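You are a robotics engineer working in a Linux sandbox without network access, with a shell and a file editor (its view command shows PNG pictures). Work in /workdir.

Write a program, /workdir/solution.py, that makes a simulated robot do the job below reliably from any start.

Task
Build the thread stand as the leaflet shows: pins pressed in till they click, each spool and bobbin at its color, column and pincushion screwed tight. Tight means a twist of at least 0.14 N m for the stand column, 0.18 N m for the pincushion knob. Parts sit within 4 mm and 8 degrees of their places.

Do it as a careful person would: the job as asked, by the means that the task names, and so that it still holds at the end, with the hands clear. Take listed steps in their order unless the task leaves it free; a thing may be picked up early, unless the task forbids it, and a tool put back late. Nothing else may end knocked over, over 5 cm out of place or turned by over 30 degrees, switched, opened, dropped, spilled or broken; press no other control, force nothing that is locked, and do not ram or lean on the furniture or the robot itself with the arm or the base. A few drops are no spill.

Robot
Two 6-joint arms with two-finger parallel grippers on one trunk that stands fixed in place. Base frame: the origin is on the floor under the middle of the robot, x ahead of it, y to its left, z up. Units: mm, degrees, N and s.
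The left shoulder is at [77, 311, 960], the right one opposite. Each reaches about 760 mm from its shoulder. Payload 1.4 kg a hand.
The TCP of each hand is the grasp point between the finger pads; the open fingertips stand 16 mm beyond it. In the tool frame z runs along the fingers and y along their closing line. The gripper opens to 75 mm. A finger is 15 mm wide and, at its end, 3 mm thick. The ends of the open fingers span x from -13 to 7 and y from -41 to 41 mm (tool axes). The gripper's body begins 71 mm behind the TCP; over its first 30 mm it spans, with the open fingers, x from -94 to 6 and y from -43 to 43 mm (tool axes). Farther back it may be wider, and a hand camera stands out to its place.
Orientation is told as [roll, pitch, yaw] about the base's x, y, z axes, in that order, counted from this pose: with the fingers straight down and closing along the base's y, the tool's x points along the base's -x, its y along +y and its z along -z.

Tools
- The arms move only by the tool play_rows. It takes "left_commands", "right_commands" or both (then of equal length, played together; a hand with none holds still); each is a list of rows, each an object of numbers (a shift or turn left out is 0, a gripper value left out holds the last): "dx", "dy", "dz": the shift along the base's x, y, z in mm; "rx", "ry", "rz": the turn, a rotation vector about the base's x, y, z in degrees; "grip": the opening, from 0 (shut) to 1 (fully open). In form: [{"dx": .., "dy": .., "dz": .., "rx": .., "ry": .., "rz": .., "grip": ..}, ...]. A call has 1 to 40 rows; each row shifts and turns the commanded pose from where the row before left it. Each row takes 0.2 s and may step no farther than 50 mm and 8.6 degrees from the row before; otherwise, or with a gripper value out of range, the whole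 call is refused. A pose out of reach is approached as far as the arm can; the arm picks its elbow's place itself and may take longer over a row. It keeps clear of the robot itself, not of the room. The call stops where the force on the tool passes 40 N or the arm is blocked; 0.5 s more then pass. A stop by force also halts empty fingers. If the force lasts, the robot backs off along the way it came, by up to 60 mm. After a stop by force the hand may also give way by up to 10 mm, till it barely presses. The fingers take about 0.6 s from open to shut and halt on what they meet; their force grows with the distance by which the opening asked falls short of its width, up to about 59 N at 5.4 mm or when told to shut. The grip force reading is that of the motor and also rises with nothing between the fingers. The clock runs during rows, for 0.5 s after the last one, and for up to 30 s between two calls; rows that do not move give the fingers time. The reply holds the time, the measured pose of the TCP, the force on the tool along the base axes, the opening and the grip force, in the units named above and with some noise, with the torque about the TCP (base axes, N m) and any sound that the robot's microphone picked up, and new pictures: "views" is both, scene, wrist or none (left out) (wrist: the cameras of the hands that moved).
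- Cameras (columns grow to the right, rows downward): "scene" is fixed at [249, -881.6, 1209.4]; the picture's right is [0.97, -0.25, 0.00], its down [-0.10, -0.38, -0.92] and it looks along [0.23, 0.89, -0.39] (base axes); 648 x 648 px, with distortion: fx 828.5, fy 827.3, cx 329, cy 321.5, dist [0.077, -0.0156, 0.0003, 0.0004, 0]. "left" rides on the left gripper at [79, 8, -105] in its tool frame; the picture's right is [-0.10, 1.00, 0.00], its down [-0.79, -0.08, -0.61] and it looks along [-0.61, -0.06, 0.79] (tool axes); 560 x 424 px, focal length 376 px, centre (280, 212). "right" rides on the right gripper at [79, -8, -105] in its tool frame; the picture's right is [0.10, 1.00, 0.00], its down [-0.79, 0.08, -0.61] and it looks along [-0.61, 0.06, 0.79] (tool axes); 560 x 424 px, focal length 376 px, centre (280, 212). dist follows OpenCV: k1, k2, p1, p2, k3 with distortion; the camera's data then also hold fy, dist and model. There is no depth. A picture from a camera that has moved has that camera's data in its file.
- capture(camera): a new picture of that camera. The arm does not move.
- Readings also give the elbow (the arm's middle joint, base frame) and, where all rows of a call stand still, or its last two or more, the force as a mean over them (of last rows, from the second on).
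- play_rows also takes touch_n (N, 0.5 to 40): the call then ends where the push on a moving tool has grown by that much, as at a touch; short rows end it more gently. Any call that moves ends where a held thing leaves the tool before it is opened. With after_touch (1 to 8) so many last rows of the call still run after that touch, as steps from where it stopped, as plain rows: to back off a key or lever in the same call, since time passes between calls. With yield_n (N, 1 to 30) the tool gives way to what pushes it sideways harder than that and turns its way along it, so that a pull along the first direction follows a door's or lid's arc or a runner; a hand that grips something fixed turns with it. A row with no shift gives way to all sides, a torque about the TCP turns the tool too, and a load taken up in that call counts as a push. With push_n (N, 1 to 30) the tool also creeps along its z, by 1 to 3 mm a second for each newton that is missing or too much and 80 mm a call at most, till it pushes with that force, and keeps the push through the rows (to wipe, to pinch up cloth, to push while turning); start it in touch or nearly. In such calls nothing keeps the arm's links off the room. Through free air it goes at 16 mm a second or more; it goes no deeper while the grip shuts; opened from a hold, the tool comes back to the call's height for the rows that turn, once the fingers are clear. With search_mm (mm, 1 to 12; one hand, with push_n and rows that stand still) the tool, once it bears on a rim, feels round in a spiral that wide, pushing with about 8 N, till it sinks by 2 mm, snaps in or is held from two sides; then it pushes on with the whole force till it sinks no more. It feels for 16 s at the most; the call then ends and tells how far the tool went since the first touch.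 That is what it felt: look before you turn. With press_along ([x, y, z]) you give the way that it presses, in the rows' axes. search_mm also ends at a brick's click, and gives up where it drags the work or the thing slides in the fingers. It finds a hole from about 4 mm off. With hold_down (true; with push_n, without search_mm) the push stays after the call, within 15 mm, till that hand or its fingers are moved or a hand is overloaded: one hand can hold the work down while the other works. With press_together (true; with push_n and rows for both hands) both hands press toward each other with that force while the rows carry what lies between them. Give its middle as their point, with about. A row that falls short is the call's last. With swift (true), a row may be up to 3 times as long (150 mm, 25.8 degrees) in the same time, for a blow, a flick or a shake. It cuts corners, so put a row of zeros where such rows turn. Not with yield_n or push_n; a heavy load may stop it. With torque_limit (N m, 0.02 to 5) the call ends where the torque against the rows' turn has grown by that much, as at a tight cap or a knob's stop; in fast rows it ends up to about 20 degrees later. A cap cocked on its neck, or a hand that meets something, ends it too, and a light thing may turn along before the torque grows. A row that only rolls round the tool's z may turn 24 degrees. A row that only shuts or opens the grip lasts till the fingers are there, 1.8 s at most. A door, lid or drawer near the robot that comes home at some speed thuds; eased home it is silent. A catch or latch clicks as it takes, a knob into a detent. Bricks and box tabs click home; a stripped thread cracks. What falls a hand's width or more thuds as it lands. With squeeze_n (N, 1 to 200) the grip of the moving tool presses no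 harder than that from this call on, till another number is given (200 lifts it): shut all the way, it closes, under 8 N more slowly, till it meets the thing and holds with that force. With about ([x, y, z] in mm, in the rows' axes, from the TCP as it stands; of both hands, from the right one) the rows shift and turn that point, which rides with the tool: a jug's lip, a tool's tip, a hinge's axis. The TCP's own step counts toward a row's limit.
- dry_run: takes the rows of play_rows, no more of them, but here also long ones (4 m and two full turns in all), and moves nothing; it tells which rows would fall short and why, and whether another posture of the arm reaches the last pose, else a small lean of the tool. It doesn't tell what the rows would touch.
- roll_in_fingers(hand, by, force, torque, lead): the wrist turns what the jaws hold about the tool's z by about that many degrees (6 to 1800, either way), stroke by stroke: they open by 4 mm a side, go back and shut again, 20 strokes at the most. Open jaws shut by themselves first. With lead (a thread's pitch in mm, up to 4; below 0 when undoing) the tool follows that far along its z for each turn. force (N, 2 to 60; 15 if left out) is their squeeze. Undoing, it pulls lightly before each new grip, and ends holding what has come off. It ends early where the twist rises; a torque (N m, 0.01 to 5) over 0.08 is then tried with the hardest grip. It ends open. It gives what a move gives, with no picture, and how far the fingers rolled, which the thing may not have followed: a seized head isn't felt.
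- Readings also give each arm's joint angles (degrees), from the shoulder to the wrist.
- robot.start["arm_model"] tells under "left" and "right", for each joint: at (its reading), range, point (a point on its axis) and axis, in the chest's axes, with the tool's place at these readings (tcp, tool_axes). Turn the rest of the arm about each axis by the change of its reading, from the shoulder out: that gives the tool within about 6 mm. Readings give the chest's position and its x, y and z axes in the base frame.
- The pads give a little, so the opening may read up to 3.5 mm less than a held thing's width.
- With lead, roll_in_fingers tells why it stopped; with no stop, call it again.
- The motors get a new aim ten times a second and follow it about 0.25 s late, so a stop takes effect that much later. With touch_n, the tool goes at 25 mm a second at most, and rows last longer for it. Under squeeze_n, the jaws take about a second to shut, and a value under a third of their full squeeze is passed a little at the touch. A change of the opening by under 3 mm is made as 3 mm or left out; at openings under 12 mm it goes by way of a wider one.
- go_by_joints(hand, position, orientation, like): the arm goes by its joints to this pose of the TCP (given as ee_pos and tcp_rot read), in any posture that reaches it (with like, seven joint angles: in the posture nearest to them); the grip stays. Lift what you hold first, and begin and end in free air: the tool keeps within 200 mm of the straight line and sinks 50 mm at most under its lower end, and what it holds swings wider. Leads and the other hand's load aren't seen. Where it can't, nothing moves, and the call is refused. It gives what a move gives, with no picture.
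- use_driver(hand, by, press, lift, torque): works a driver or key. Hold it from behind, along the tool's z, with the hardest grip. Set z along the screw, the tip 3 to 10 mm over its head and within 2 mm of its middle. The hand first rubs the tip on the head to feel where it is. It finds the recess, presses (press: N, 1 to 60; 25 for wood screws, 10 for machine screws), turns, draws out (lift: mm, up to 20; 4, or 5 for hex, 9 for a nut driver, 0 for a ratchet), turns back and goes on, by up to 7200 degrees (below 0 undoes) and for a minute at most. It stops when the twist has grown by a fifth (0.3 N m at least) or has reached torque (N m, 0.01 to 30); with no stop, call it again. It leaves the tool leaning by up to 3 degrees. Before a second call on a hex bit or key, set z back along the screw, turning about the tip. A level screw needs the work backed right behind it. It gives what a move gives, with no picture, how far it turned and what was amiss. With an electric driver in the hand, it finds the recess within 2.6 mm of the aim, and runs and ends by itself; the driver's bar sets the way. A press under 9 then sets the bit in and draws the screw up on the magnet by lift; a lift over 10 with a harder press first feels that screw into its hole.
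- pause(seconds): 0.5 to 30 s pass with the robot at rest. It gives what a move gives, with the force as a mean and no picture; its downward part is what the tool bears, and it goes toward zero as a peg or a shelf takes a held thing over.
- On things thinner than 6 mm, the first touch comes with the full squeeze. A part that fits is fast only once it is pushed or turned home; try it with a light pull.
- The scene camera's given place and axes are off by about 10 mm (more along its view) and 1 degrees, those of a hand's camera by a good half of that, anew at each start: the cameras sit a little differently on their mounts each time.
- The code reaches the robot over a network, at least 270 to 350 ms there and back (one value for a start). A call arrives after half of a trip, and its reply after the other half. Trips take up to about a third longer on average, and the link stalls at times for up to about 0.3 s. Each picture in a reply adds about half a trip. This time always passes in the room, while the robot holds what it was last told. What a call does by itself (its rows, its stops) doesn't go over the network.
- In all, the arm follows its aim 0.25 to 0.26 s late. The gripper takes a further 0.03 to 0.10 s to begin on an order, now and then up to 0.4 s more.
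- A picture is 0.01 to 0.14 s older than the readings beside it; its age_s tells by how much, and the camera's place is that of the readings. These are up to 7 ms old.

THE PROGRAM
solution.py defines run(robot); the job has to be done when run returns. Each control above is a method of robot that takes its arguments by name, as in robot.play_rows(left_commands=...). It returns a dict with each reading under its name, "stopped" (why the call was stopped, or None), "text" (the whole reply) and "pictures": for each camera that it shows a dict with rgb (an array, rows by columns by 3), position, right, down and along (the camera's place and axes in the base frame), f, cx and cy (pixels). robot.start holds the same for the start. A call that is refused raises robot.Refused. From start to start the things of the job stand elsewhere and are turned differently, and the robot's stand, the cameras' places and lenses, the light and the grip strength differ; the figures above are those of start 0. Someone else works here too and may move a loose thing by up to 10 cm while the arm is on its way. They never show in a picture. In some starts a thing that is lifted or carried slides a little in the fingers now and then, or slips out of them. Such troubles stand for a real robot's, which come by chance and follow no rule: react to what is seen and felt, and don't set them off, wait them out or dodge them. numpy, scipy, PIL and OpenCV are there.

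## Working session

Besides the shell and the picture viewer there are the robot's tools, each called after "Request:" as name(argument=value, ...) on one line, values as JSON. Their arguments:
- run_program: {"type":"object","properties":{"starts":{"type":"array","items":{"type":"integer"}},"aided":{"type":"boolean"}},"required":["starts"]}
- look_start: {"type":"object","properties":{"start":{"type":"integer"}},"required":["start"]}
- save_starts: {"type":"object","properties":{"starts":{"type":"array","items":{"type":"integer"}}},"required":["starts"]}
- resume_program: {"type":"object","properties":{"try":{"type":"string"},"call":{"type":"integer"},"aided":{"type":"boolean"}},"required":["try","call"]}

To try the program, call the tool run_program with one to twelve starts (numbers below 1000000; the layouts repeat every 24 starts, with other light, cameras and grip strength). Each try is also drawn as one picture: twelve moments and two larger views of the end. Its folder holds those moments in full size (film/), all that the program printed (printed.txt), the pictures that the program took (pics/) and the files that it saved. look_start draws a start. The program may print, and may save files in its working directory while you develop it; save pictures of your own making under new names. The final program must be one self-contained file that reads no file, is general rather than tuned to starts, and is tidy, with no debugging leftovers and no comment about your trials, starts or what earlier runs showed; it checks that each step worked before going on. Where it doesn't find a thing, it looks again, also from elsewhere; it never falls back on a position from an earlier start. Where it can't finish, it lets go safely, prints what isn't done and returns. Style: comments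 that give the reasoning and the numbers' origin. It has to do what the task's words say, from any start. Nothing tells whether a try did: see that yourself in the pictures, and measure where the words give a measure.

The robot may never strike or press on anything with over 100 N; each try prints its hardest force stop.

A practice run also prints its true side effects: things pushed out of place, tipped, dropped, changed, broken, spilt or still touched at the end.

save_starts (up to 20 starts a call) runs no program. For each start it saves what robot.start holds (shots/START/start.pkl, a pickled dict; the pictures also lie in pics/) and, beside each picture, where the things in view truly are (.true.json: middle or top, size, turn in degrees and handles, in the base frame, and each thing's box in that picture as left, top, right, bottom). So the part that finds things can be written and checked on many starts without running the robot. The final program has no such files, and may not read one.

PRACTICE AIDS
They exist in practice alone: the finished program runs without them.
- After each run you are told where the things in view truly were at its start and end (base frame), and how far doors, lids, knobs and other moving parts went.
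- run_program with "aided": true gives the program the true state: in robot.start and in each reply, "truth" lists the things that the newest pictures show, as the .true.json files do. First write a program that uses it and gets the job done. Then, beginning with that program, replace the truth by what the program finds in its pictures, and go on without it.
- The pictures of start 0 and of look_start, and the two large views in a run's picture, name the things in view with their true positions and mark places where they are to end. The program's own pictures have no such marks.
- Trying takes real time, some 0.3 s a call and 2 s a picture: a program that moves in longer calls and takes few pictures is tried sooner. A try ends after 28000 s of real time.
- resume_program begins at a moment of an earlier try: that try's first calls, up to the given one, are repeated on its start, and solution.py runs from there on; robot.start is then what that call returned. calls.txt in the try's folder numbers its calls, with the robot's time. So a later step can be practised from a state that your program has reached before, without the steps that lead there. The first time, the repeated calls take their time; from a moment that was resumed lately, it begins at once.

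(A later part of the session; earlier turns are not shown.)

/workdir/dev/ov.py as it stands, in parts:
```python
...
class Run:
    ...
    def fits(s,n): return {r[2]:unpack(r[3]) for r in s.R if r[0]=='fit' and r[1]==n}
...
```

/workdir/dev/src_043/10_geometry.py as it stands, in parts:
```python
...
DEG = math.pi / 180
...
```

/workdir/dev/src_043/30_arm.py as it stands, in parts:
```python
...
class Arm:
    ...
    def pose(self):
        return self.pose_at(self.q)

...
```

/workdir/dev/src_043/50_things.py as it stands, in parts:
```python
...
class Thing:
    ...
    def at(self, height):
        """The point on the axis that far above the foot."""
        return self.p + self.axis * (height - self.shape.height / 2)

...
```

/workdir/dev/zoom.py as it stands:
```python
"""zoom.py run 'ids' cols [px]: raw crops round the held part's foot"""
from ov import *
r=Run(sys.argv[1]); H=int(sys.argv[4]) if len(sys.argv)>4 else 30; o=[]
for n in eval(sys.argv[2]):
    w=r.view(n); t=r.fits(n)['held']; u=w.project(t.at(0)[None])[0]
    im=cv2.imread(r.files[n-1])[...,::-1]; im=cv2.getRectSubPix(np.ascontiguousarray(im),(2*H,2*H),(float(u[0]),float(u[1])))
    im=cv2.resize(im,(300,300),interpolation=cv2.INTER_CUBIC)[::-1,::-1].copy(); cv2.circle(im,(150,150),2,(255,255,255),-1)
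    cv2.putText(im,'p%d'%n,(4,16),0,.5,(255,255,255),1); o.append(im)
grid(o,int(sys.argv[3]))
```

```bash
cd /workdir; grep -v "  base\|refit\|settle" runs/043_start149/out.txt | awk '/===== pin/{n++} n>=1 && n<5' | cut -c1-145 | grep -v "held d.*[0-9]  w" | head -110;  grep "survey" runs/043_start149/out.txt
```

```text
 565 c200 p58 ===== pin
 574 c202 p60 inspect pin [ 568.5 -198.2  799.9] -> pin [ 568.2 -198.3  799.4] t0 s0.73 e115 cpu1
 574 c202 p60 route  right lean24 d0 az11 c0.0 -> right lean24 d0 az8 c1.4 [524.2 -10.  798. ] t0 SEAT gap 7.0 cpu3
 587 c207 p62   close 3.9 57.7
 604 c215 p64   sink 21.9: [ -2.1   3.6 -13.8] in 5 F [-4.8 -3.9  7.8]
 605 c216 p65   depth 3.3 bel 767.8 true 772.0 t2
 605 c216 p65   bears pin 3.3
 662 c252 p69   sink 9.5: [ -4.7  -1.1 -10.2] in 3 F [-3.6 -2.3  0.3]
 663 c253 p70   depth 6.0 bel 766.6 true 777.0 t2
 665 c254 p70     push 3 deep 11.8 [-3.7 -0.4] [-0.3  0.5  0.2] F [3.1 1.7 9.4]
 666 c255 p70     push 6 deep 12.2 [-2.9 -1.1] [0.1 0.5 0.1] F [ 2.4  1.8 11.3]
 668 c256 p70     push 9 deep 12.8 [-3.4  0.2] [0.4 0.6 0.3] F [ 1.   0.4 11.3]
 669 c257 p70     push 12 deep 13.2 [-4.6  1.1] [-0.2  0.3  0.5] F [ 0.6  0.3 15.1]
 670 c258 p70     push 15 deep 13.8 [-4.2 -0.2] [0.  0.5 0.3] F [-1.1  0.4 18.8]
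 672 c259 p70     push 18 deep 14.4 [-5.1 -0.1] [0.4 0.8 0.2] F [-1.  -0.2 19.3]
 674 c261 p70 ! send the right arm was stopped: it can press no harder
 676 c262 p70     push 21 deep 9.3 [-2.5 -0.8] [ 0.7  0.4 -0.4] F [-0.8 -0.6  0.6]
 676 c262 p70 press False True 9 F [-0.8 -0.6  0.6]
 676 c262 p70   lowered True 13.1 bel 759.5 true 772.0 t3
 676 c262 p70 inserted pin
 680 c265 p71 height pin None
 685 c266 p72 height pin None
 688 c267 p73 height pin None
 690 c268 p74 height pin None
 701 c270 p75 ! check the pin is not in its place
 701 c270 p75 ! advance the pin is not in its place
Trouble: the pin is not in its place
 701 c270 p75 ===== pin
 716 c273 p77 inspect pin [523.   -8.9 774. ] -> None cpu1
 756 c280 p83 inspect pin [542.2   9.  773.8] -> None cpu1
 770 c283 p85 inspect pin [ 557.5 -225.3  799.1] -> None cpu1
 775 c285 p87 inspect pin [ 566.4 -235.6  799.6] -> None cpu1
 802 c291 p93 inspect pin [ 554.1 -325.8  757.7] -> None cpu1
 812 c293 p95 inspect pin [548.4 -17.1 772.9] -> None cpu1
 820 c295 p97 inspect pin [ 564.6 -272.7  799.6] -> None cpu1
 851 c302 p103 inspect pin [541.2   3.2 774.9] -> None cpu1
 864 c305 p105 inspect pin [ 563.3 -357.   759.7] -> None cpu1
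 872 c307 p107 inspect pin [ 564.  -311.4  800.3] -> None cpu1
 897 c313 p113 inspect pin [ 550.8 -335.7  761. ] -> pin [ 552.2 -323.9  760.6] t90 s0.58 e82 cpu1
 897 c313 p113 ! plan there is no way to bring the pin to its place
 897 c313 p113 ! advance there is no way to bring the pin to its place
Trouble: there is no way to bring the pin to its place
 897 c313 p113 ===== pin
 912 c315 p115 inspect pin [ 567.2 -234.9  799.7] -> pin [ 566.4 -235.2  799.6] t0 s0.81 e118 cpu1
 912 c315 p115 route  right lean24 d0 az7 c0.0 -> right lean24 d0 az8 c1.5 [524.1  -9.2 798. ] t0 SEAT gap 7.0 cpu3
 924 c320 p117   close 3.9 58.6
 946 c332 p119   sink 19.6: [ -4.1   0.9 -13. ] in 5 F [-3.4 -2.5  5. ]
 948 c333 p120   depth 2.5 bel 769.2 true 772.0 t1
 948 c333 p120   bears pin 2.5
 963 c342 p121   sink 12.6: [ -1.2  -1.3 -13. ] in 5 F [-2.  -3.1  3.3]
 964 c343 p122   depth 5.3 bel 766.5 true 768.0 t2
 966 c344 p122     push 3 deep 9.7 [-0.4  0.6] [-0.1 -0.   0.1] F [2.2 1.5 9.3]
 967 c345 p122     push 6 deep 10.5 [-1.1  0.6] [0.4 0.3 0.2] F [ 0.5  0.3 10.8]
 968 c346 p122     push 9 deep 11.2 [-1.7  0.9] [0.1 0.4 0.1] F [-0.7 -0.8  9.1]
 970 c347 p122 heard snap
 970 c347 p122     push 12 deep 15.0 [-2.   0.5] [-0.1  0.4  0. ] F [-0.4 -0.5 13.3]
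 971 c348 p122     push 15 deep 11.5 [-0.2  0.8] [-0.1  0.  -0.2] F [ 0.4 -0.6  4. ]
 971 c348 p122 press True True 5 F [ 0.4 -0.6  4. ]
 971 c348 p122   lowered True 14.2 bel 757.6 true 760.0 t2
 971 c348 p122 inserted pin
 976 c351 p123 height pin s0.81 t1 0.3
 976 c351 p123 checked pin 0.3 looks 0
 983 c355 p124 ===== pin
 990 c357 p126 inspect pin [ 564.9 -272.5  799.7] -> pin [ 563.8 -272.4  799.9] t0 s0.74 e122 cpu1
 990 c357 p126 route  right lean24 d0 az3 c0.0 -> right lean24 d0 az18 c0.2 [445.9  51.8 798. ] t0 SEAT gap 7.0 cpu2
1003 c362 p128   close 3.9 58.0
1024 c371 p130   sink 20.3: [  2.    3.5 -13.9] in 6 F [-3.2 -3.6  6.2]
1025 c372 p131   depth 4.1 bel 768.3 true 772.0 t1
1025 c372 p131   bears pin 4.1
1047 c386 p133   sink 11.1: [ -1.2  -0.6 -11.5] in 5 F [-1.4 -2.4  1.9]
1048 c387 p134   depth 6.6 bel 766.1 true 770.0 t2
1050 c388 p134     push 3 deep 11.0 [-0.5  0.3] [ 0.2 -0.   0.2] F [-0.6  0.8  4.8]
1051 c389 p134     push 6 deep 12.4 [-0.6 -0. ] [ 0.1 -0.1  0.3] F [-0.2  2.7  9.6]
1052 c390 p134     push 9 deep 13.2 [-1.2 -0.1] [0.1 0.  0.5] F [-1.4 -0.7 11.1]
1054 c391 p134 heard snap
1054 c391 p134     push 12 deep 17.7 [-1.7 -0.5] [-0.1  0.2  0.7] F [-2.  -0.4 13. ]
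1055 c392 p134     push 15 deep 14.4 [0.  0.1] [ 0.1 -0.2  0.6] F [-1.9  0.   2.1]
1055 c392 p134 press True True 5 F [-1.9  0.   2.1]
1055 c392 p134   lowered True 17.1 bel 755.6 true 760.0 t2
1055 c392 p134 inserted pin
1060 c395 p135 height pin s0.80 t1 -0.3
1060 c395 p135 checked pin -0.3 looks 0
 161 c37 p31 survey cpu71 base [623.4   2.3 761.5] front 349.0 red spool [654 282] t0 s0.49
```

```bash
cd /workdir; grep -v "refit" runs/043_start149/out.txt | awk '/===== pin/{n++} n==1' | cut -c1-135 | head -44; cd dev;  python zoom.py 043_start149 'range(63,72)' 5
```

```text
 565 c200 p58 ===== pin
 574 c202 p60 inspect pin [ 568.5 -198.2  799.9] -> pin [ 568.2 -198.3  799.4] t0 s0.73 e115 cpu1
 574 c202 p60 route  right lean24 d0 az11 c0.0 -> right lean24 d0 az8 c1.4 [524.2 -10.  798. ] t0 SEAT gap 7.0 cpu3
 586 c206 p62   settle 1.6 in 0
 587 c207 p62   close 3.9 57.7
 590 c208 p63   held d [0.6 0.1 0.2] turn [-0. -0.  0.] s0.95 e45  w 3.9
 593 c209 p64   base [465.8  -1.8 761.5] d [-1.6 -0.3 -0. ] yaw+0.1 s0.77 e65
 593 c209 p64   held d [0.5 0.1 0.2] turn [-0.  0.  0.] s0.95 e45  w 3.9
 593 c209 p64   base [465.8  -1.8 761.5] d [-0. -0. -0.] yaw+0.0 s0.77 e64
 596 c210 p64   settle 0.3 in 0
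 604 c215 p64   sink 21.9: [ -2.1   3.6 -13.8] in 5 F [-4.8 -3.9  7.8]
 605 c216 p65   held d [0.5 0.1 0.2] turn [-0.  0.  0.] s0.95 e45  w 3.9
 605 c216 p65   base [465.3   0.5 760.9] d [-0.5  2.3 -0.6] yaw-0.0 s0.78 e76
 605 c216 p65   depth 3.3 bel 767.8 true 772.0 t2
 605 c216 p65   held d [0. 0. 0.] turn [0. 0. 0.] s0.00 e0  w 3.9
 605 c216 p65   base [465.3   0.5 760.9] d [-0.  -0.  -0.6] yaw+0.0 s0.79 e78
 605 c216 p65   bears pin 3.3
 613 c221 p65   settle 0.4 in 3
 614 c222 p66   held d [-0.  0.  0.] turn [ 0.  0. -0.] s0.76 e34  w 3.9
 614 c222 p66   base [466.6  -1.7 761.9] d [ 1.3 -2.2  0.4] yaw-0.3 s0.75 e75
 630 c233 p66   settle 3.2 in 10
 631 c234 p67   held d [ 0.   0.1 -0. ] turn [-0.2 -0.   0.1] s0.77 e18  w 3.9
 631 c234 p67   base [465.6  -1.3 761.5] d [-1.1  0.4 -0. ] yaw+0.5 s0.76 e56
 648 c245 p67   settle 2.8 in 10
 649 c246 p68   held d [-0.  0. -0.] turn [-0.3  0.   0.1] s0.63 e19  w 3.9
 649 c246 p68   base [468.6   0.1 760.1] d [ 3.   1.5 -1.4] yaw-0.3 s0.63 e54
 656 c248 p68   settle 0.4 in 1
 657 c249 p69   held d [-0. -0.  0.] turn [-0.1  0.   0. ] s0.62 e28  w 3.9
 657 c249 p69   base [466.8  -1.3 762.9] d [-1.8 -1.5  1.4] yaw-0.1 s0.75 e75
 662 c252 p69   sink 9.5: [ -4.7  -1.1 -10.2] in 3 F [-3.6 -2.3  0.3]
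 663 c253 p70   held d [-0.  0.  0.] turn [ 0.1  0.  -0. ] s0.64 e29  w 3.9
 663 c253 p70   base [466.2  -0.3 762.3] d [-0.5  1.1  0.8] yaw+0.0 s0.75 e78
 663 c253 p70   depth 6.0 bel 766.6 true 777.0 t2
 665 c254 p70     push 3 deep 11.8 [-3.7 -0.4] [-0.3  0.5  0.2] F [3.1 1.7 9.4]
 666 c255 p70     push 6 deep 12.2 [-2.9 -1.1] [0.1 0.5 0.1] F [ 2.4  1.8 11.3]
 668 c256 p70     push 9 deep 12.8 [-3.4  0.2] [0.4 0.6 0.3] F [ 1.   0.4 11.3]
 669 c257 p70     push 12 deep 13.2 [-4.6  1.1] [-0.2  0.3  0.5] F [ 0.6  0.3 15.1]
 670 c258 p70     push 15 deep 13.8 [-4.2 -0.2] [0.  0.5 0.3] F [-1.1  0.4 18.8]
 672 c259 p70     push 18 deep 14.4 [-5.1 -0.1] [0.4 0.8 0.2] F [-1.  -0.2 19.3]
 674 c261 p70 ! send the right arm was stopped: it can press no harder
 676 c262 p70     push 21 deep 9.3 [-2.5 -0.8] [ 0.7  0.4 -0.4] F [-0.8 -0.6  0.6]
 676 c262 p70 press False True 9 F [-0.8 -0.6  0.6]
 676 c262 p70   lowered True 13.1 bel 759.5 true 772.0 t3
 676 c262 p70 inserted pinTraceback (most recent call last):
  File "/workdir/dev/zoom.py", line 5, in <module>
    w=r.view(n); t=r.fits(n)['held']; u=w.project(t.at(0)[None])[0]
                   ~~~~~~~~~^^^^^^^^
KeyError: 'held'
```

View /workdir/dev/m.png

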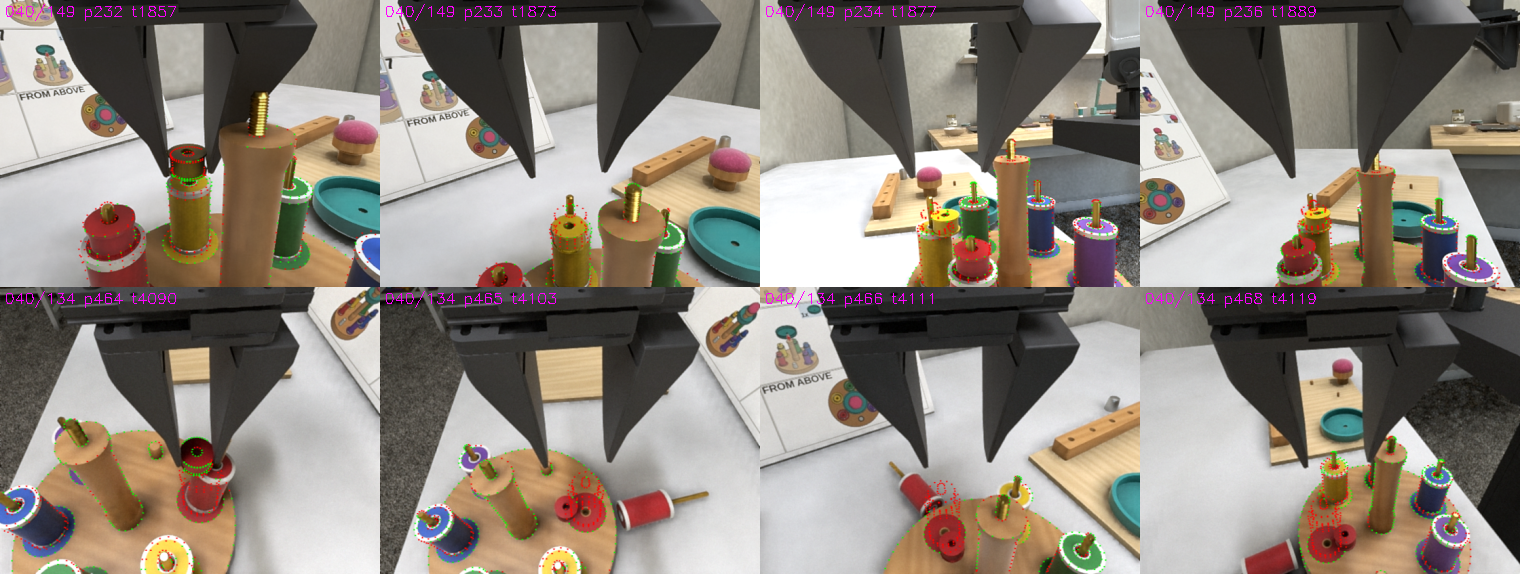

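```bash
cd /workdir/dev; python ov.py 043_start149 'range(63,71)' 4 400 110; python - <<'E'
from ov import *
r=Run('043_start149')
for n in range(63,72):
    v=r.V[n]; a=r.arms[v['side']]; a.motors,a.command,a.errors=v['motors'],v['command'],v['errors']; F=r.fits(n)
    print(n,'tcp',a.pose()[0].round(1),'foot',F['held'].at(0).round(1) if 'held' in F else '',[(x['centre'],x['tilt']) for x in v['truth'] if x['name']=='spool pin' and x['centre'][1]>-100], (a.q/DEG).round(1))
E
```

```text
63 tcp [ 567.3 -196.4  866.4] foot [ 566.7 -196.7  803.8] [] [12.  46.2 66.1 43.2  0.7  0.5]
64 tcp [524.6  -8.5 861.4] foot [523.9  -8.5 798.9] [([521.0, -3.0, 839.0], 1)] [33.6 58.  44.9 54.6 -8.2 23.5]
65 tcp [523.    3.  830.3] foot [519.5   1.3 771. ] [([521.0, 6.0, 810.0], 2)] [35.1 61.8 44.6 52.  -9.5 24.2]
66 tcp [528.   -5.5 838.4] foot [524.4  -6.3 779.2] [([524.0, 0.0, 818.0], 2)] [33.8 60.4 45.5 51.7 -8.2 22.9]
67 tcp [534.7  -4.3 849.6] foot [530.1  -5.6 790.5] [([532.0, 1.0, 834.0], 3)] [33.5 66.1 31.7 61.1 -8.4 23.1]
68 tcp [534.   -3.7 848.8] foot [528.2  -6.3 789.7] [([529.0, 0.0, 836.0], 4)] [33.7 71.9 20.3 68.2 -8.4 22.1]
69 tcp [529.4  -7.6 836.1] foot [527.1  -7.8 776.7] [([526.0, -2.0, 823.0], 0)] [33.7 58.6 49.8 48.  -8.7 23.3]
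70 tcp [524.6  -8.4 825.8] foot [521.1  -9.7 766.6] [([522.0, -4.0, 815.0], 2)] [33.9 59.4 50.3 48.1 -8.8 23.4]
71 tcp [522.2 -11.  854.8] foot  [([557.0, -5.0, 769.0], 118)] [33.5 57.1 48.2 52.5 -8.  23.7]
```

View /workdir/dev/m.png

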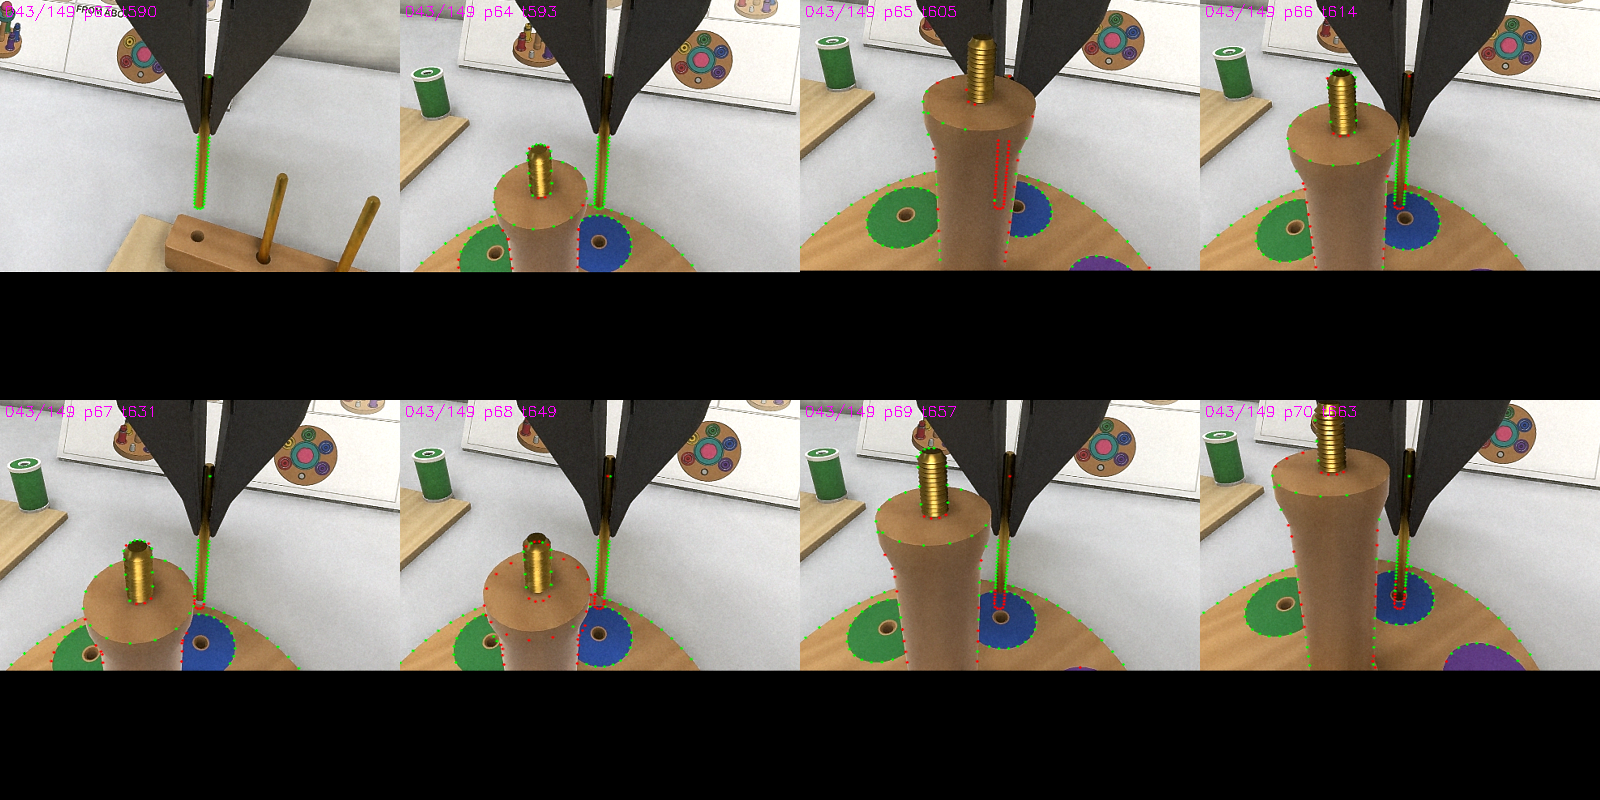

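```bash
cd /workdir/dev; cat sends.py; python sends.py 043_start149 216 249 | cut -c1-190
```

```text
"""sends.py run c0 c1: joint-level records"""
from ov import *
r=Run(sys.argv[1]); np.set_printoptions(precision=2,suppress=True,linewidth=220)
for x in r.R:
    if x[0]=='send' and int(sys.argv[2])<=x[1]<=int(sys.argv[3]):
        a=r.arms[x[3]]; a.command,a.motors=x[4],x[5]
        print(x[1],x[3][0],x[9][:6],'p',a.pose()[0].round(1),'q',(x[5]/DEG).round(1),'lead',((x[4]-x[5])/DEG).round(1),'L2',(x[6][:,1]/DEG).round(1),'F',np.round(x[7]).astype(int))
216 r view p [523.    3.  830.3] q [35.  61.9 44.6 51.9 -9.6 24.1] lead [-0.1  2.5  3.6 -2.  -0.2 -0.1] L2 [-2.4  0.9] F [-4 -3  7]
217 r follow p [523.6   3.8 831.2] q [35.1 61.7 44.5 51.9 -9.7 24.2] lead [-0.2 -3.   3.7 -1.9 -0.1 -0.1] L2 [-2.4  0.9] F [ 1  1 -1]
218 r follow p [528.2  -5.3 834.2] q [33.6 60.5 46.2 50.9 -8.  23.2] lead [-0.6 -3.6  3.8 -2.7  0.8 -1.1] L2 [-2.4  0.9] F [6 4 0]
219 r settle p [524.6  -7.7 832.9] q [33.6 60.4 46.4 51.7 -8.  22.8] lead [-0.4 -2.7  1.1 -0.5  0.4 -1. ] L2 [-2.4  0.9] F [ 0  0 -1]
220 r settle p [525.5  -7.3 835.2] q [33.6 60.3 46.2 51.7 -8.1 22.8] lead [-0.4 -2.9  1.5 -2.1  0.5 -0.7] L2 [-2.4  0.9] F [ 0  0 -3]
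221 r settle p [527.9  -5.5 838.3] q [33.6 60.3 45.6 51.7 -8.1 22.8] lead [-0.4 -1.4  2.  -2.1  0.4 -0.7] L2 [-2.4  0.9] F [-3 -2 -1]
222 r view p [528.   -5.5 838.4] q [33.6 60.3 45.5 51.7 -8.  22.8] lead [-0.4 -1.5  2.1 -2.2  0.4 -0.7] L2 [-2.4  0.9] F [-2 -1 -1]
223 r follow p [529.1  -9.  835.2] q [33.3 60.  46.9 50.6 -8.5 22.8] lead [-0.6 -3.7  3.9 -2.9 -1.  -0.6] L2 [-2.4  0.9] F [6 4 0]
224 r settle p [525.8 -10.1 834.8] q [33.7 60.1 46.6 51.7 -8.5 22.9] lead [ 0.1 -3.   1.6 -1.  -0.3 -0.7] L2 [-2.4  0.9] F [-1  0 -2]
225 r settle p [529.7  -7.3 840.6] q [33.6 60.  45.7 51.6 -8.4 22.8] lead [ 0.1 -3.   2.2 -2.2 -0.5 -0.6] L2 [-2.4  0.9] F [ 3  2 -1]
226 r settle p [527.   -7.5 837.8] q [33.7 60.9 44.8 52.7 -8.4 22.7] lead [-0.   0.3  2.2 -1.4 -0.3 -1.2] L2 [-2.4  0.9] F [-6 -4  0]
227 r settle p [532.6  -5.7 844. ] q [33.4 61.  43.1 53.  -8.5 22.7] lead [-0.6 -0.2  3.  -2.5 -0.4 -0.7] L2 [-2.4  0.9] F [-5 -4  0]
228 r settle p [529.5  -7.8 840.5] q [33.4 61.8 42.4 54.3 -8.4 22.7] lead [-0.4  0.2  2.1 -1.3 -0.4 -0.6] L2 [-2.4  0.9] F [-7 -4 -1]
229 r settle p [531.2  -6.5 839.4] q [33.3 62.7 40.6 55.1 -8.4 23.4] lead [-0.7 -0.2  3.1 -1.9 -0.3  0.5] L2 [-2.4  0.9] F [-7 -4 -1]
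230 r settle p [530.8  -6.8 844.6] q [33.4 62.9 38.9 56.7 -8.5 23. ] lead [-0.4 -0.1  3.  -1.9 -0.3 -1.1] L2 [-2.4  0.9] F [-6 -3  0]
231 r settle p [533.8  -4.9 848.9] q [33.3 63.6 36.8 57.7 -8.5 23.7] lead [-0.7 -0.2  3.4 -2.1 -0.3  0.3] L2 [-2.4  0.9] F [-6 -3  0]
232 r settle p [532.5  -5.1 848.6] q [33.4 64.9 34.  60.  -8.5 23.6] lead [-0.4 -0.7  4.1 -2.5 -0.4 -1.4] L2 [-2.4  0.9] F [-6 -4 -1]
233 r settle p [534.8  -4.2 849.6] q [33.3 66.  31.7 61.  -8.4 23. ] lead [-0.4 -0.4  3.7 -2.2 -0.4 -1.2] L2 [-2.4  0.9] F [-5 -4 -1]
234 r view p [534.7  -4.3 849.6] q [33.4 66.1 31.7 61.  -8.5 23. ] lead [-0.4 -0.4  3.7 -2.2 -0.3 -1.2] L2 [-2.4  0.9] F [-6 -4  0]
235 r follow p [527.9  -6.6 833.9] q [33.9 61.  45.1 51.9 -8.5 22.9] lead [ 0.3 -4.3  5.  -3.7 -0.3 -1.1] L2 [-2.4  0.9] F [6 4 0]
236 r settle p [525.8  -6.8 837. ] q [33.9 60.8 44.8 52.8 -8.4 22.2] lead [ 0.  -2.8  1.7 -1.1 -0.4 -1. ] L2 [-2.4  0.9] F [ 0  0 -2]
237 r settle p [530.6  -5.3 843.8] q [33.5 60.9 43.3 53.1 -8.4 22.2] lead [-0.6 -1.5  2.7 -2.6 -0.4 -0.6] L2 [-2.4  0.9] F [-3 -2 -1]
238 r settle p [529.2  -5.8 845.9] q [33.6 61.3 42.1 54.6 -8.5 22.2] lead [-0.4  0.1  2.6 -1.7 -0.3 -1.3] L2 [-2.4  0.9] F [-6 -4  0]
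239 r settle p [531.4  -4.7 846.1] q [33.5 62.  40.5 55.2 -8.5 22.9] lead [-0.7 -0.1  2.9 -1.8 -0.3  0.4] L2 [-2.4  0.9] F [-7 -4 -1]
240 r settle p [529.7  -5.6 845.9] q [33.6 62.6 39.5 56.4 -8.5 22.3] lead [-0.4  0.1  2.4 -1.5 -0.3 -1.2] L2 [-2.4  0.9] F [-7 -4  0]
241 r settle p [532.   -4.5 845.9] q [33.5 63.5 37.6 57.2 -8.5 23. ] lead [-0.7 -0.3  3.2 -1.9 -0.4  0.6] L2 [-2.4  0.9] F [-6 -4 -1]
242 r settle p [531.   -5.1 844.9] q [33.5 64.9 34.9 59.4 -8.5 22.5] lead [-0.4 -0.7  4.  -2.4 -0.4 -1.3] L2 [-2.4  0.9] F [-8 -4 -1]
243 r settle p [534.6  -2.7 846.4] q [33.5 67.2 30.2 61.6 -8.5 22.4] lead [-0.4 -1.7  6.1 -3.4 -0.4 -0.6] L2 [-2.4  0.9] F [-6 -4  0]
244 r settle p [534.8  -2.7 847.3] q [33.6 70.5 23.2 66.  -8.5 22. ] lead [-0.4 -2.9  8.3 -4.3 -0.4 -1.1] L2 [-2.4  0.9] F [-4 -3  0]
245 r settle p [534.4  -3.4 848.9] q [33.5 72.1 19.6 68.4 -8.5 22.1] lead [-0.4 -1.1  4.8 -2.4 -0.3 -0.7] L2 [-2.4  0.9] F [-2 -2  0]
246 r view p [534.   -3.7 848.8] q [33.5 71.8 20.3 68.1 -8.5 22. ] lead [-0.3 -0.8  4.2 -2.1 -0.4 -0.6] L2 [-2.4  0.9] F [-3 -2  0]
247 r follow p [529.5  -7.8 833.1] q [33.5 59.  49.5 48.1 -9.  23.5] lead [-0.3 -2.7  1.8 -1.4 -0.9  0.5] L2 [-2.4  0.9] F [6 5 0]
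248 r settle p [529.4  -7.6 835.9] q [33.8 58.5 49.9 48.  -8.9 23.4] lead [ 0.2 -2.4  1.  -0.1 -0.5  0.1] L2 [-2.4  0.9] F [ 4  4 -2]
249 r view p [529.4  -7.6 836.1] q [33.8 58.5 49.8 48.  -8.9 23.4] lead [ 0.2 -2.4  1.  -0.2 -0.5  0.1] L2 [-2.4  0.9] F [ 4  3 -1]
```

```bash
cd /workdir/dev; cat > t27.py <<'E'
from ov import *
np.set_printoptions(precision=1,suppress=True,linewidth=220)
for d in sys.argv[1:]:
    r=Run(d)
    for side in('left','right'):
        S=[x for x in r.R if x[0]=='send' and x[3]==side]
        pick=[S[int(i)] for i in np.linspace(0,len(S)-1,12)]
        print(d[-3:],side[0],' '.join('%d:%.1f/%.1f/%.1f'%(x[1],*(x[6].mean(0)[1:4]/DEG)) for x in pick))
E
python t27.py $(cd ../runs; ls -d 043_*) | cut -c1-250
```

```text
134 l 1:-0.2/-0.2/0.0 166:0.1/-0.3/0.0 366:-0.1/0.0/-0.2 558:-0.2/0.1/-0.2 607:0.1/-0.2/0.1 657:-0.1/-0.2/0.1 704:-0.1/-0.2/0.2 754:-0.2/-0.2/0.4 871:-0.2/0.1/0.2 1015:-0.2/-0.0/0.1 1074:-0.2/0.1/0.1 1129:-0.2/-0.2/0.2
134 r 2:-0.2/-0.2/0.0 79:0.0/-0.3/-0.2 126:0.0/-0.3/-0.2 256:-0.1/0.2/-0.3 309:-0.1/0.1/-0.3 370:-0.0/-0.0/-0.3 417:0.2/-0.3/-0.1 478:0.3/-0.5/-0.1 813:0.4/-0.5/-0.2 860:0.5/-0.6/-0.1 942:0.4/-0.5/-0.3 1134:0.2/-0.2/-0.2
149 l 3:-0.2/-0.2/0.0 23:0.0/-0.3/-0.0 270:0.1/-0.5/0.1 470:0.2/-0.6/0.2 496:-0.0/-0.2/0.1 550:-0.2/-0.3/0.2 657:0.1/-0.3/0.1 725:-0.4/-0.1/0.1 764:0.2/-0.6/0.4 797:0.0/-0.4/0.2 858:0.4/-0.6/0.3 872:0.1/-0.6/0.4
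149 r 1:-0.2/-0.2/0.0 90:-0.0/-0.2/-0.0 173:-0.5/0.2/-0.2 243:-0.7/0.9/-0.8 317:-0.2/0.3/-0.4 385:-0.2/-0.0/-0.2 453:-0.0/-0.2/-0.2 533:-0.2/0.0/-0.1 618:-0.0/-0.5/0.3 696:0.3/-1.1/0.7 777:0.4/-1.4/0.9 854:0.3/-1.1/0.9
151 l 1:-0.2/-0.2/0.0 149:-0.3/-0.1/-0.0 381:-0.2/-0.4/0.2 488:-0.6/-0.4/0.2 544:-0.4/-0.7/0.5 604:-0.4/-0.9/0.9 658:-0.3/-1.0/1.0 715:-0.0/-1.0/1.1 772:-0.1/-1.3/1.3 1011:0.2/-1.5/0.9 1081:-0.3/-1.4/1.0 1144:-0.1/-1.7/1.3
151 r 13:-0.2/-0.2/0.0 76:-0.1/-0.2/-0.2 215:-0.1/-0.3/-0.1 261:-0.1/-0.6/0.1 305:-0.0/-0.6/0.3 350:0.0/-0.5/0.2 409:0.0/-0.5/0.2 804:-0.0/-0.6/0.1 847:0.2/-0.7/0.2 888:0.2/-0.7/0.2 931:0.0/-0.7/0.1 1149:0.1/-0.5/-0.0
160 l 1:-0.2/-0.2/0.0 130:-0.0/-0.2/-0.0 421:-0.2/-0.1/0.3 479:-0.6/-0.2/0.4 539:-0.5/-0.1/0.2 597:-0.5/-0.5/0.6 656:-0.3/-0.2/0.6 714:-0.7/-0.1/0.6 891:-1.0/0.5/0.4 1004:-0.8/0.3/0.4 1075:-0.9/0.1/0.6 1141:-0.6/-0.6/1.0
160 r 2:-0.2/-0.2/0.0 72:0.0/-0.2/-0.0 211:0.1/-0.2/0.0 255:-0.2/0.1/-0.1 298:-0.3/0.1/-0.0 342:-0.5/0.0/0.0 385:-0.4/0.1/-0.2 781:-0.4/0.3/-0.3 820:-0.4/0.3/-0.3 860:-0.4/0.3/-0.3 954:-0.2/0.1/-0.1 1146:-0.2/0.2/-0.1
161 l 3:-0.2/-0.2/0.0 402:0.0/-0.4/0.1 446:-0.0/-0.5/0.1 488:0.2/-0.9/0.5 531:0.2/-1.1/0.4 574:0.5/-1.3/0.6 616:0.4/-1.2/0.6 658:0.4/-1.3/0.6 702:0.4/-1.1/0.4 916:0.4/-1.1/0.3 977:0.4/-1.1/0.3 1025:0.1/-0.7/0.1
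161 r 1:-0.2/-0.2/0.0 76:0.2/-0.1/-0.3 128:-0.1/-0.0/-0.3 186:-0.3/0.0/-0.3 235:-0.7/0.7/-0.3 282:-0.6/0.4/-0.1 329:-0.6/0.4/-0.1 376:-0.6/0.4/-0.0 769:-0.6/0.6/-0.2 815:-0.9/0.8/-0.3 858:-0.9/0.8/-0.3 1030:-0.6/0.8/-0.4
162 l 1:-0.2/-0.2/0.0 109:-0.1/-0.2/0.1 168:-0.3/-0.0/0.1 440:-0.8/0.1/0.4 490:-0.7/-0.0/0.5 538:-0.6/-0.3/0.6 586:-0.7/-0.5/1.0 632:-0.7/-0.6/1.1 681:-0.7/-0.5/1.2 847:-0.6/-0.3/0.9 910:-0.7/-0.3/0.9 964:-0.5/-0.9/1.2
162 r 2:-0.2/-0.2/0.0 72:0.0/-0.4/-0.1 203:0.3/-0.7/0.1 240:0.1/-0.8/0.3 277:0.0/-0.7/0.3 315:-0.0/-0.5/0.2 348:0.0/-0.6/0.2 385:0.0/-0.7/0.4 732:0.1/-0.8/0.5 767:0.1/-0.8/0.4 804:0.3/-1.0/0.5 969:0.4/-1.1/0.5
163 l 1:-0.2/-0.2/0.0 139:0.1/-0.3/0.0 424:0.4/-1.1/0.3 491:0.6/-1.7/0.9 555:0.3/-1.7/1.0 621:0.5/-1.7/0.9 687:0.7/-1.8/0.9 753:0.8/-1.8/0.9 818:0.9/-1.8/0.7 970:1.1/-2.1/1.1 1051:0.7/-2.0/1.0 1124:0.4/-1.5/0.9
163 r 13:-0.2/-0.2/0.0 63:-0.1/-0.1/-0.1 197:-0.2/-0.3/0.0 231:-0.3/-0.4/0.1 266:-0.3/-0.4/0.2 299:-0.2/-0.6/0.4 333:-0.4/-0.2/0.1 368:-0.2/-0.2/0.1 400:-0.2/-0.1/0.0 908:-0.2/0.1/-0.1 939:-0.2/0.1/-0.1 1129:-0.1/-0.1/-0.1
164 l 1:-0.2/-0.2/0.0 142:0.1/-0.3/0.2 432:-0.4/0.5/-0.2 486:-0.4/0.3/-0.2 543:-0.5/0.2/0.1 600:-0.4/0.2/-0.1 657:-0.5/0.2/0.0 714:-0.5/0.4/0.0 771:-0.2/0.3/-0.0 891:-0.1/0.2/0.2 1054:0.0/0.1/0.1 1118:0.0/0.3/-0.2
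164 r 2:-0.2/-0.2/0.0 72:-0.0/-0.4/-0.0 188:0.2/-0.6/0.2 230:0.1/-0.6/0.2 272:0.0/-0.5/0.2 325:0.3/-0.7/0.2 377:0.0/-0.6/0.2 415:0.1/-0.7/0.2 828:0.1/-0.6/0.2 908:0.2/-0.9/0.3 946:0.2/-0.9/0.3 1123:0.4/-1.0/0.5
165 l 1:-0.2/-0.2/0.0 422:0.1/-0.2/-0.1 453:-0.1/-0.0/-0.3 483:-0.0/-0.2/-0.2 513:-0.1/-0.5/-0.0 543:0.2/-0.4/-0.1 574:0.1/-0.7/0.2 605:0.0/-0.6/0.2 635:0.1/-0.7/0.3 665:0.2/-0.8/0.4 696:0.2/-0.8/0.4 995:0.2/-0.8/0.4
165 r 2:-0.2/-0.2/0.0 81:-0.1/-0.2/0.1 142:-0.1/-0.2/0.1 209:-0.2/-0.1/0.2 267:-0.1/-0.5/0.3 323:-0.1/-0.3/0.2 382:-0.4/-0.3/0.5 745:-0.3/-0.2/0.2 803:-0.4/-0.2/0.3 855:-0.4/-0.2/0.3 929:-0.4/-0.3/0.3 1000:-0.7/-0.2/0.6
172 l 1:-0.2/-0.2/0.0 452:0.1/-0.3/0.0 482:0.3/-0.7/0.3 514:0.1/-0.4/0.0 547:-0.3/-0.2/0.2 579:-0.3/-0.3/0.2 611:-0.5/-0.2/0.3 642:-0.4/-0.4/0.4 673:-0.4/-0.6/0.6 705:-0.4/-0.7/0.8 736:-0.4/-0.6/0.8 1033:-0.2/-0.8/0.8
172 r 2:-0.2/-0.2/0.0 82:0.0/-0.5/0.2 153:-0.2/-0.5/0.3 215:-0.3/-0.6/0.5 275:-0.1/-0.7/0.7 334:0.0/-0.8/0.9 392:-0.0/-0.9/0.9 771:0.1/-0.9/0.7 833:-0.1/-0.8/1.0 890:-0.1/-0.8/0.9 966:-0.1/-0.7/0.7 1039:-0.2/-0.3/0.4
176 l 1:-0.2/-0.2/0.0 105:0.0/-0.3/0.1 155:-0.1/-0.3/0.1 461:-0.2/-0.4/0.1 498:-0.2/-0.5/0.3 535:-0.1/-0.8/0.6 573:-0.2/-0.8/0.5 611:-0.2/-0.5/0.4 650:-0.3/-0.3/0.2 688:-0.2/-0.3/0.3 725:-0.2/-0.3/0.2 763:0.1/-0.6/0.2
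176 r 2:-0.2/-0.2/0.0 61:-0.0/-0.4/0.1 90:0.0/-0.3/-0.0 210:0.1/-0.5/0.2 240:0.1/-0.5/0.2 271:-0.2/-0.4/0.3 303:-0.4/-0.1/0.3 335:-0.4/-0.3/0.4 364:-0.4/-0.3/0.4 392:-0.4/-0.3/0.4 424:-0.3/-0.5/0.5 771:-0.3/-0.4/0.5
177 l 1:-0.2/-0.2/0.0 435:-0.0/-0.2/0.1 468:-0.2/-0.1/0.2 501:-0.4/-0.2/0.2 533:-0.3/0.0/0.0 565:-0.3/-0.0/0.0 599:-0.4/-0.4/0.2 632:-0.4/-0.1/0.1 665:-0.6/-0.1/-0.0 698:-0.5/-0.2/0.0 732:-0.4/-0.2/0.2 1098:-0.5/0.1/-0.1
177 r 2:-0.2/-0.2/0.0 86:0.1/-0.3/-0.0 161:0.1/-0.7/0.1 227:0.1/-1.1/0.4 291:-0.0/-1.1/0.5 354:0.0/-1.2/0.6 415:-0.2/-0.8/0.3 816:-0.3/-0.6/0.3 879:0.1/-0.9/0.2 955:0.7/-1.7/0.9 1030:0.9/-1.7/1.3 1103:0.6/-1.6/1.1
```

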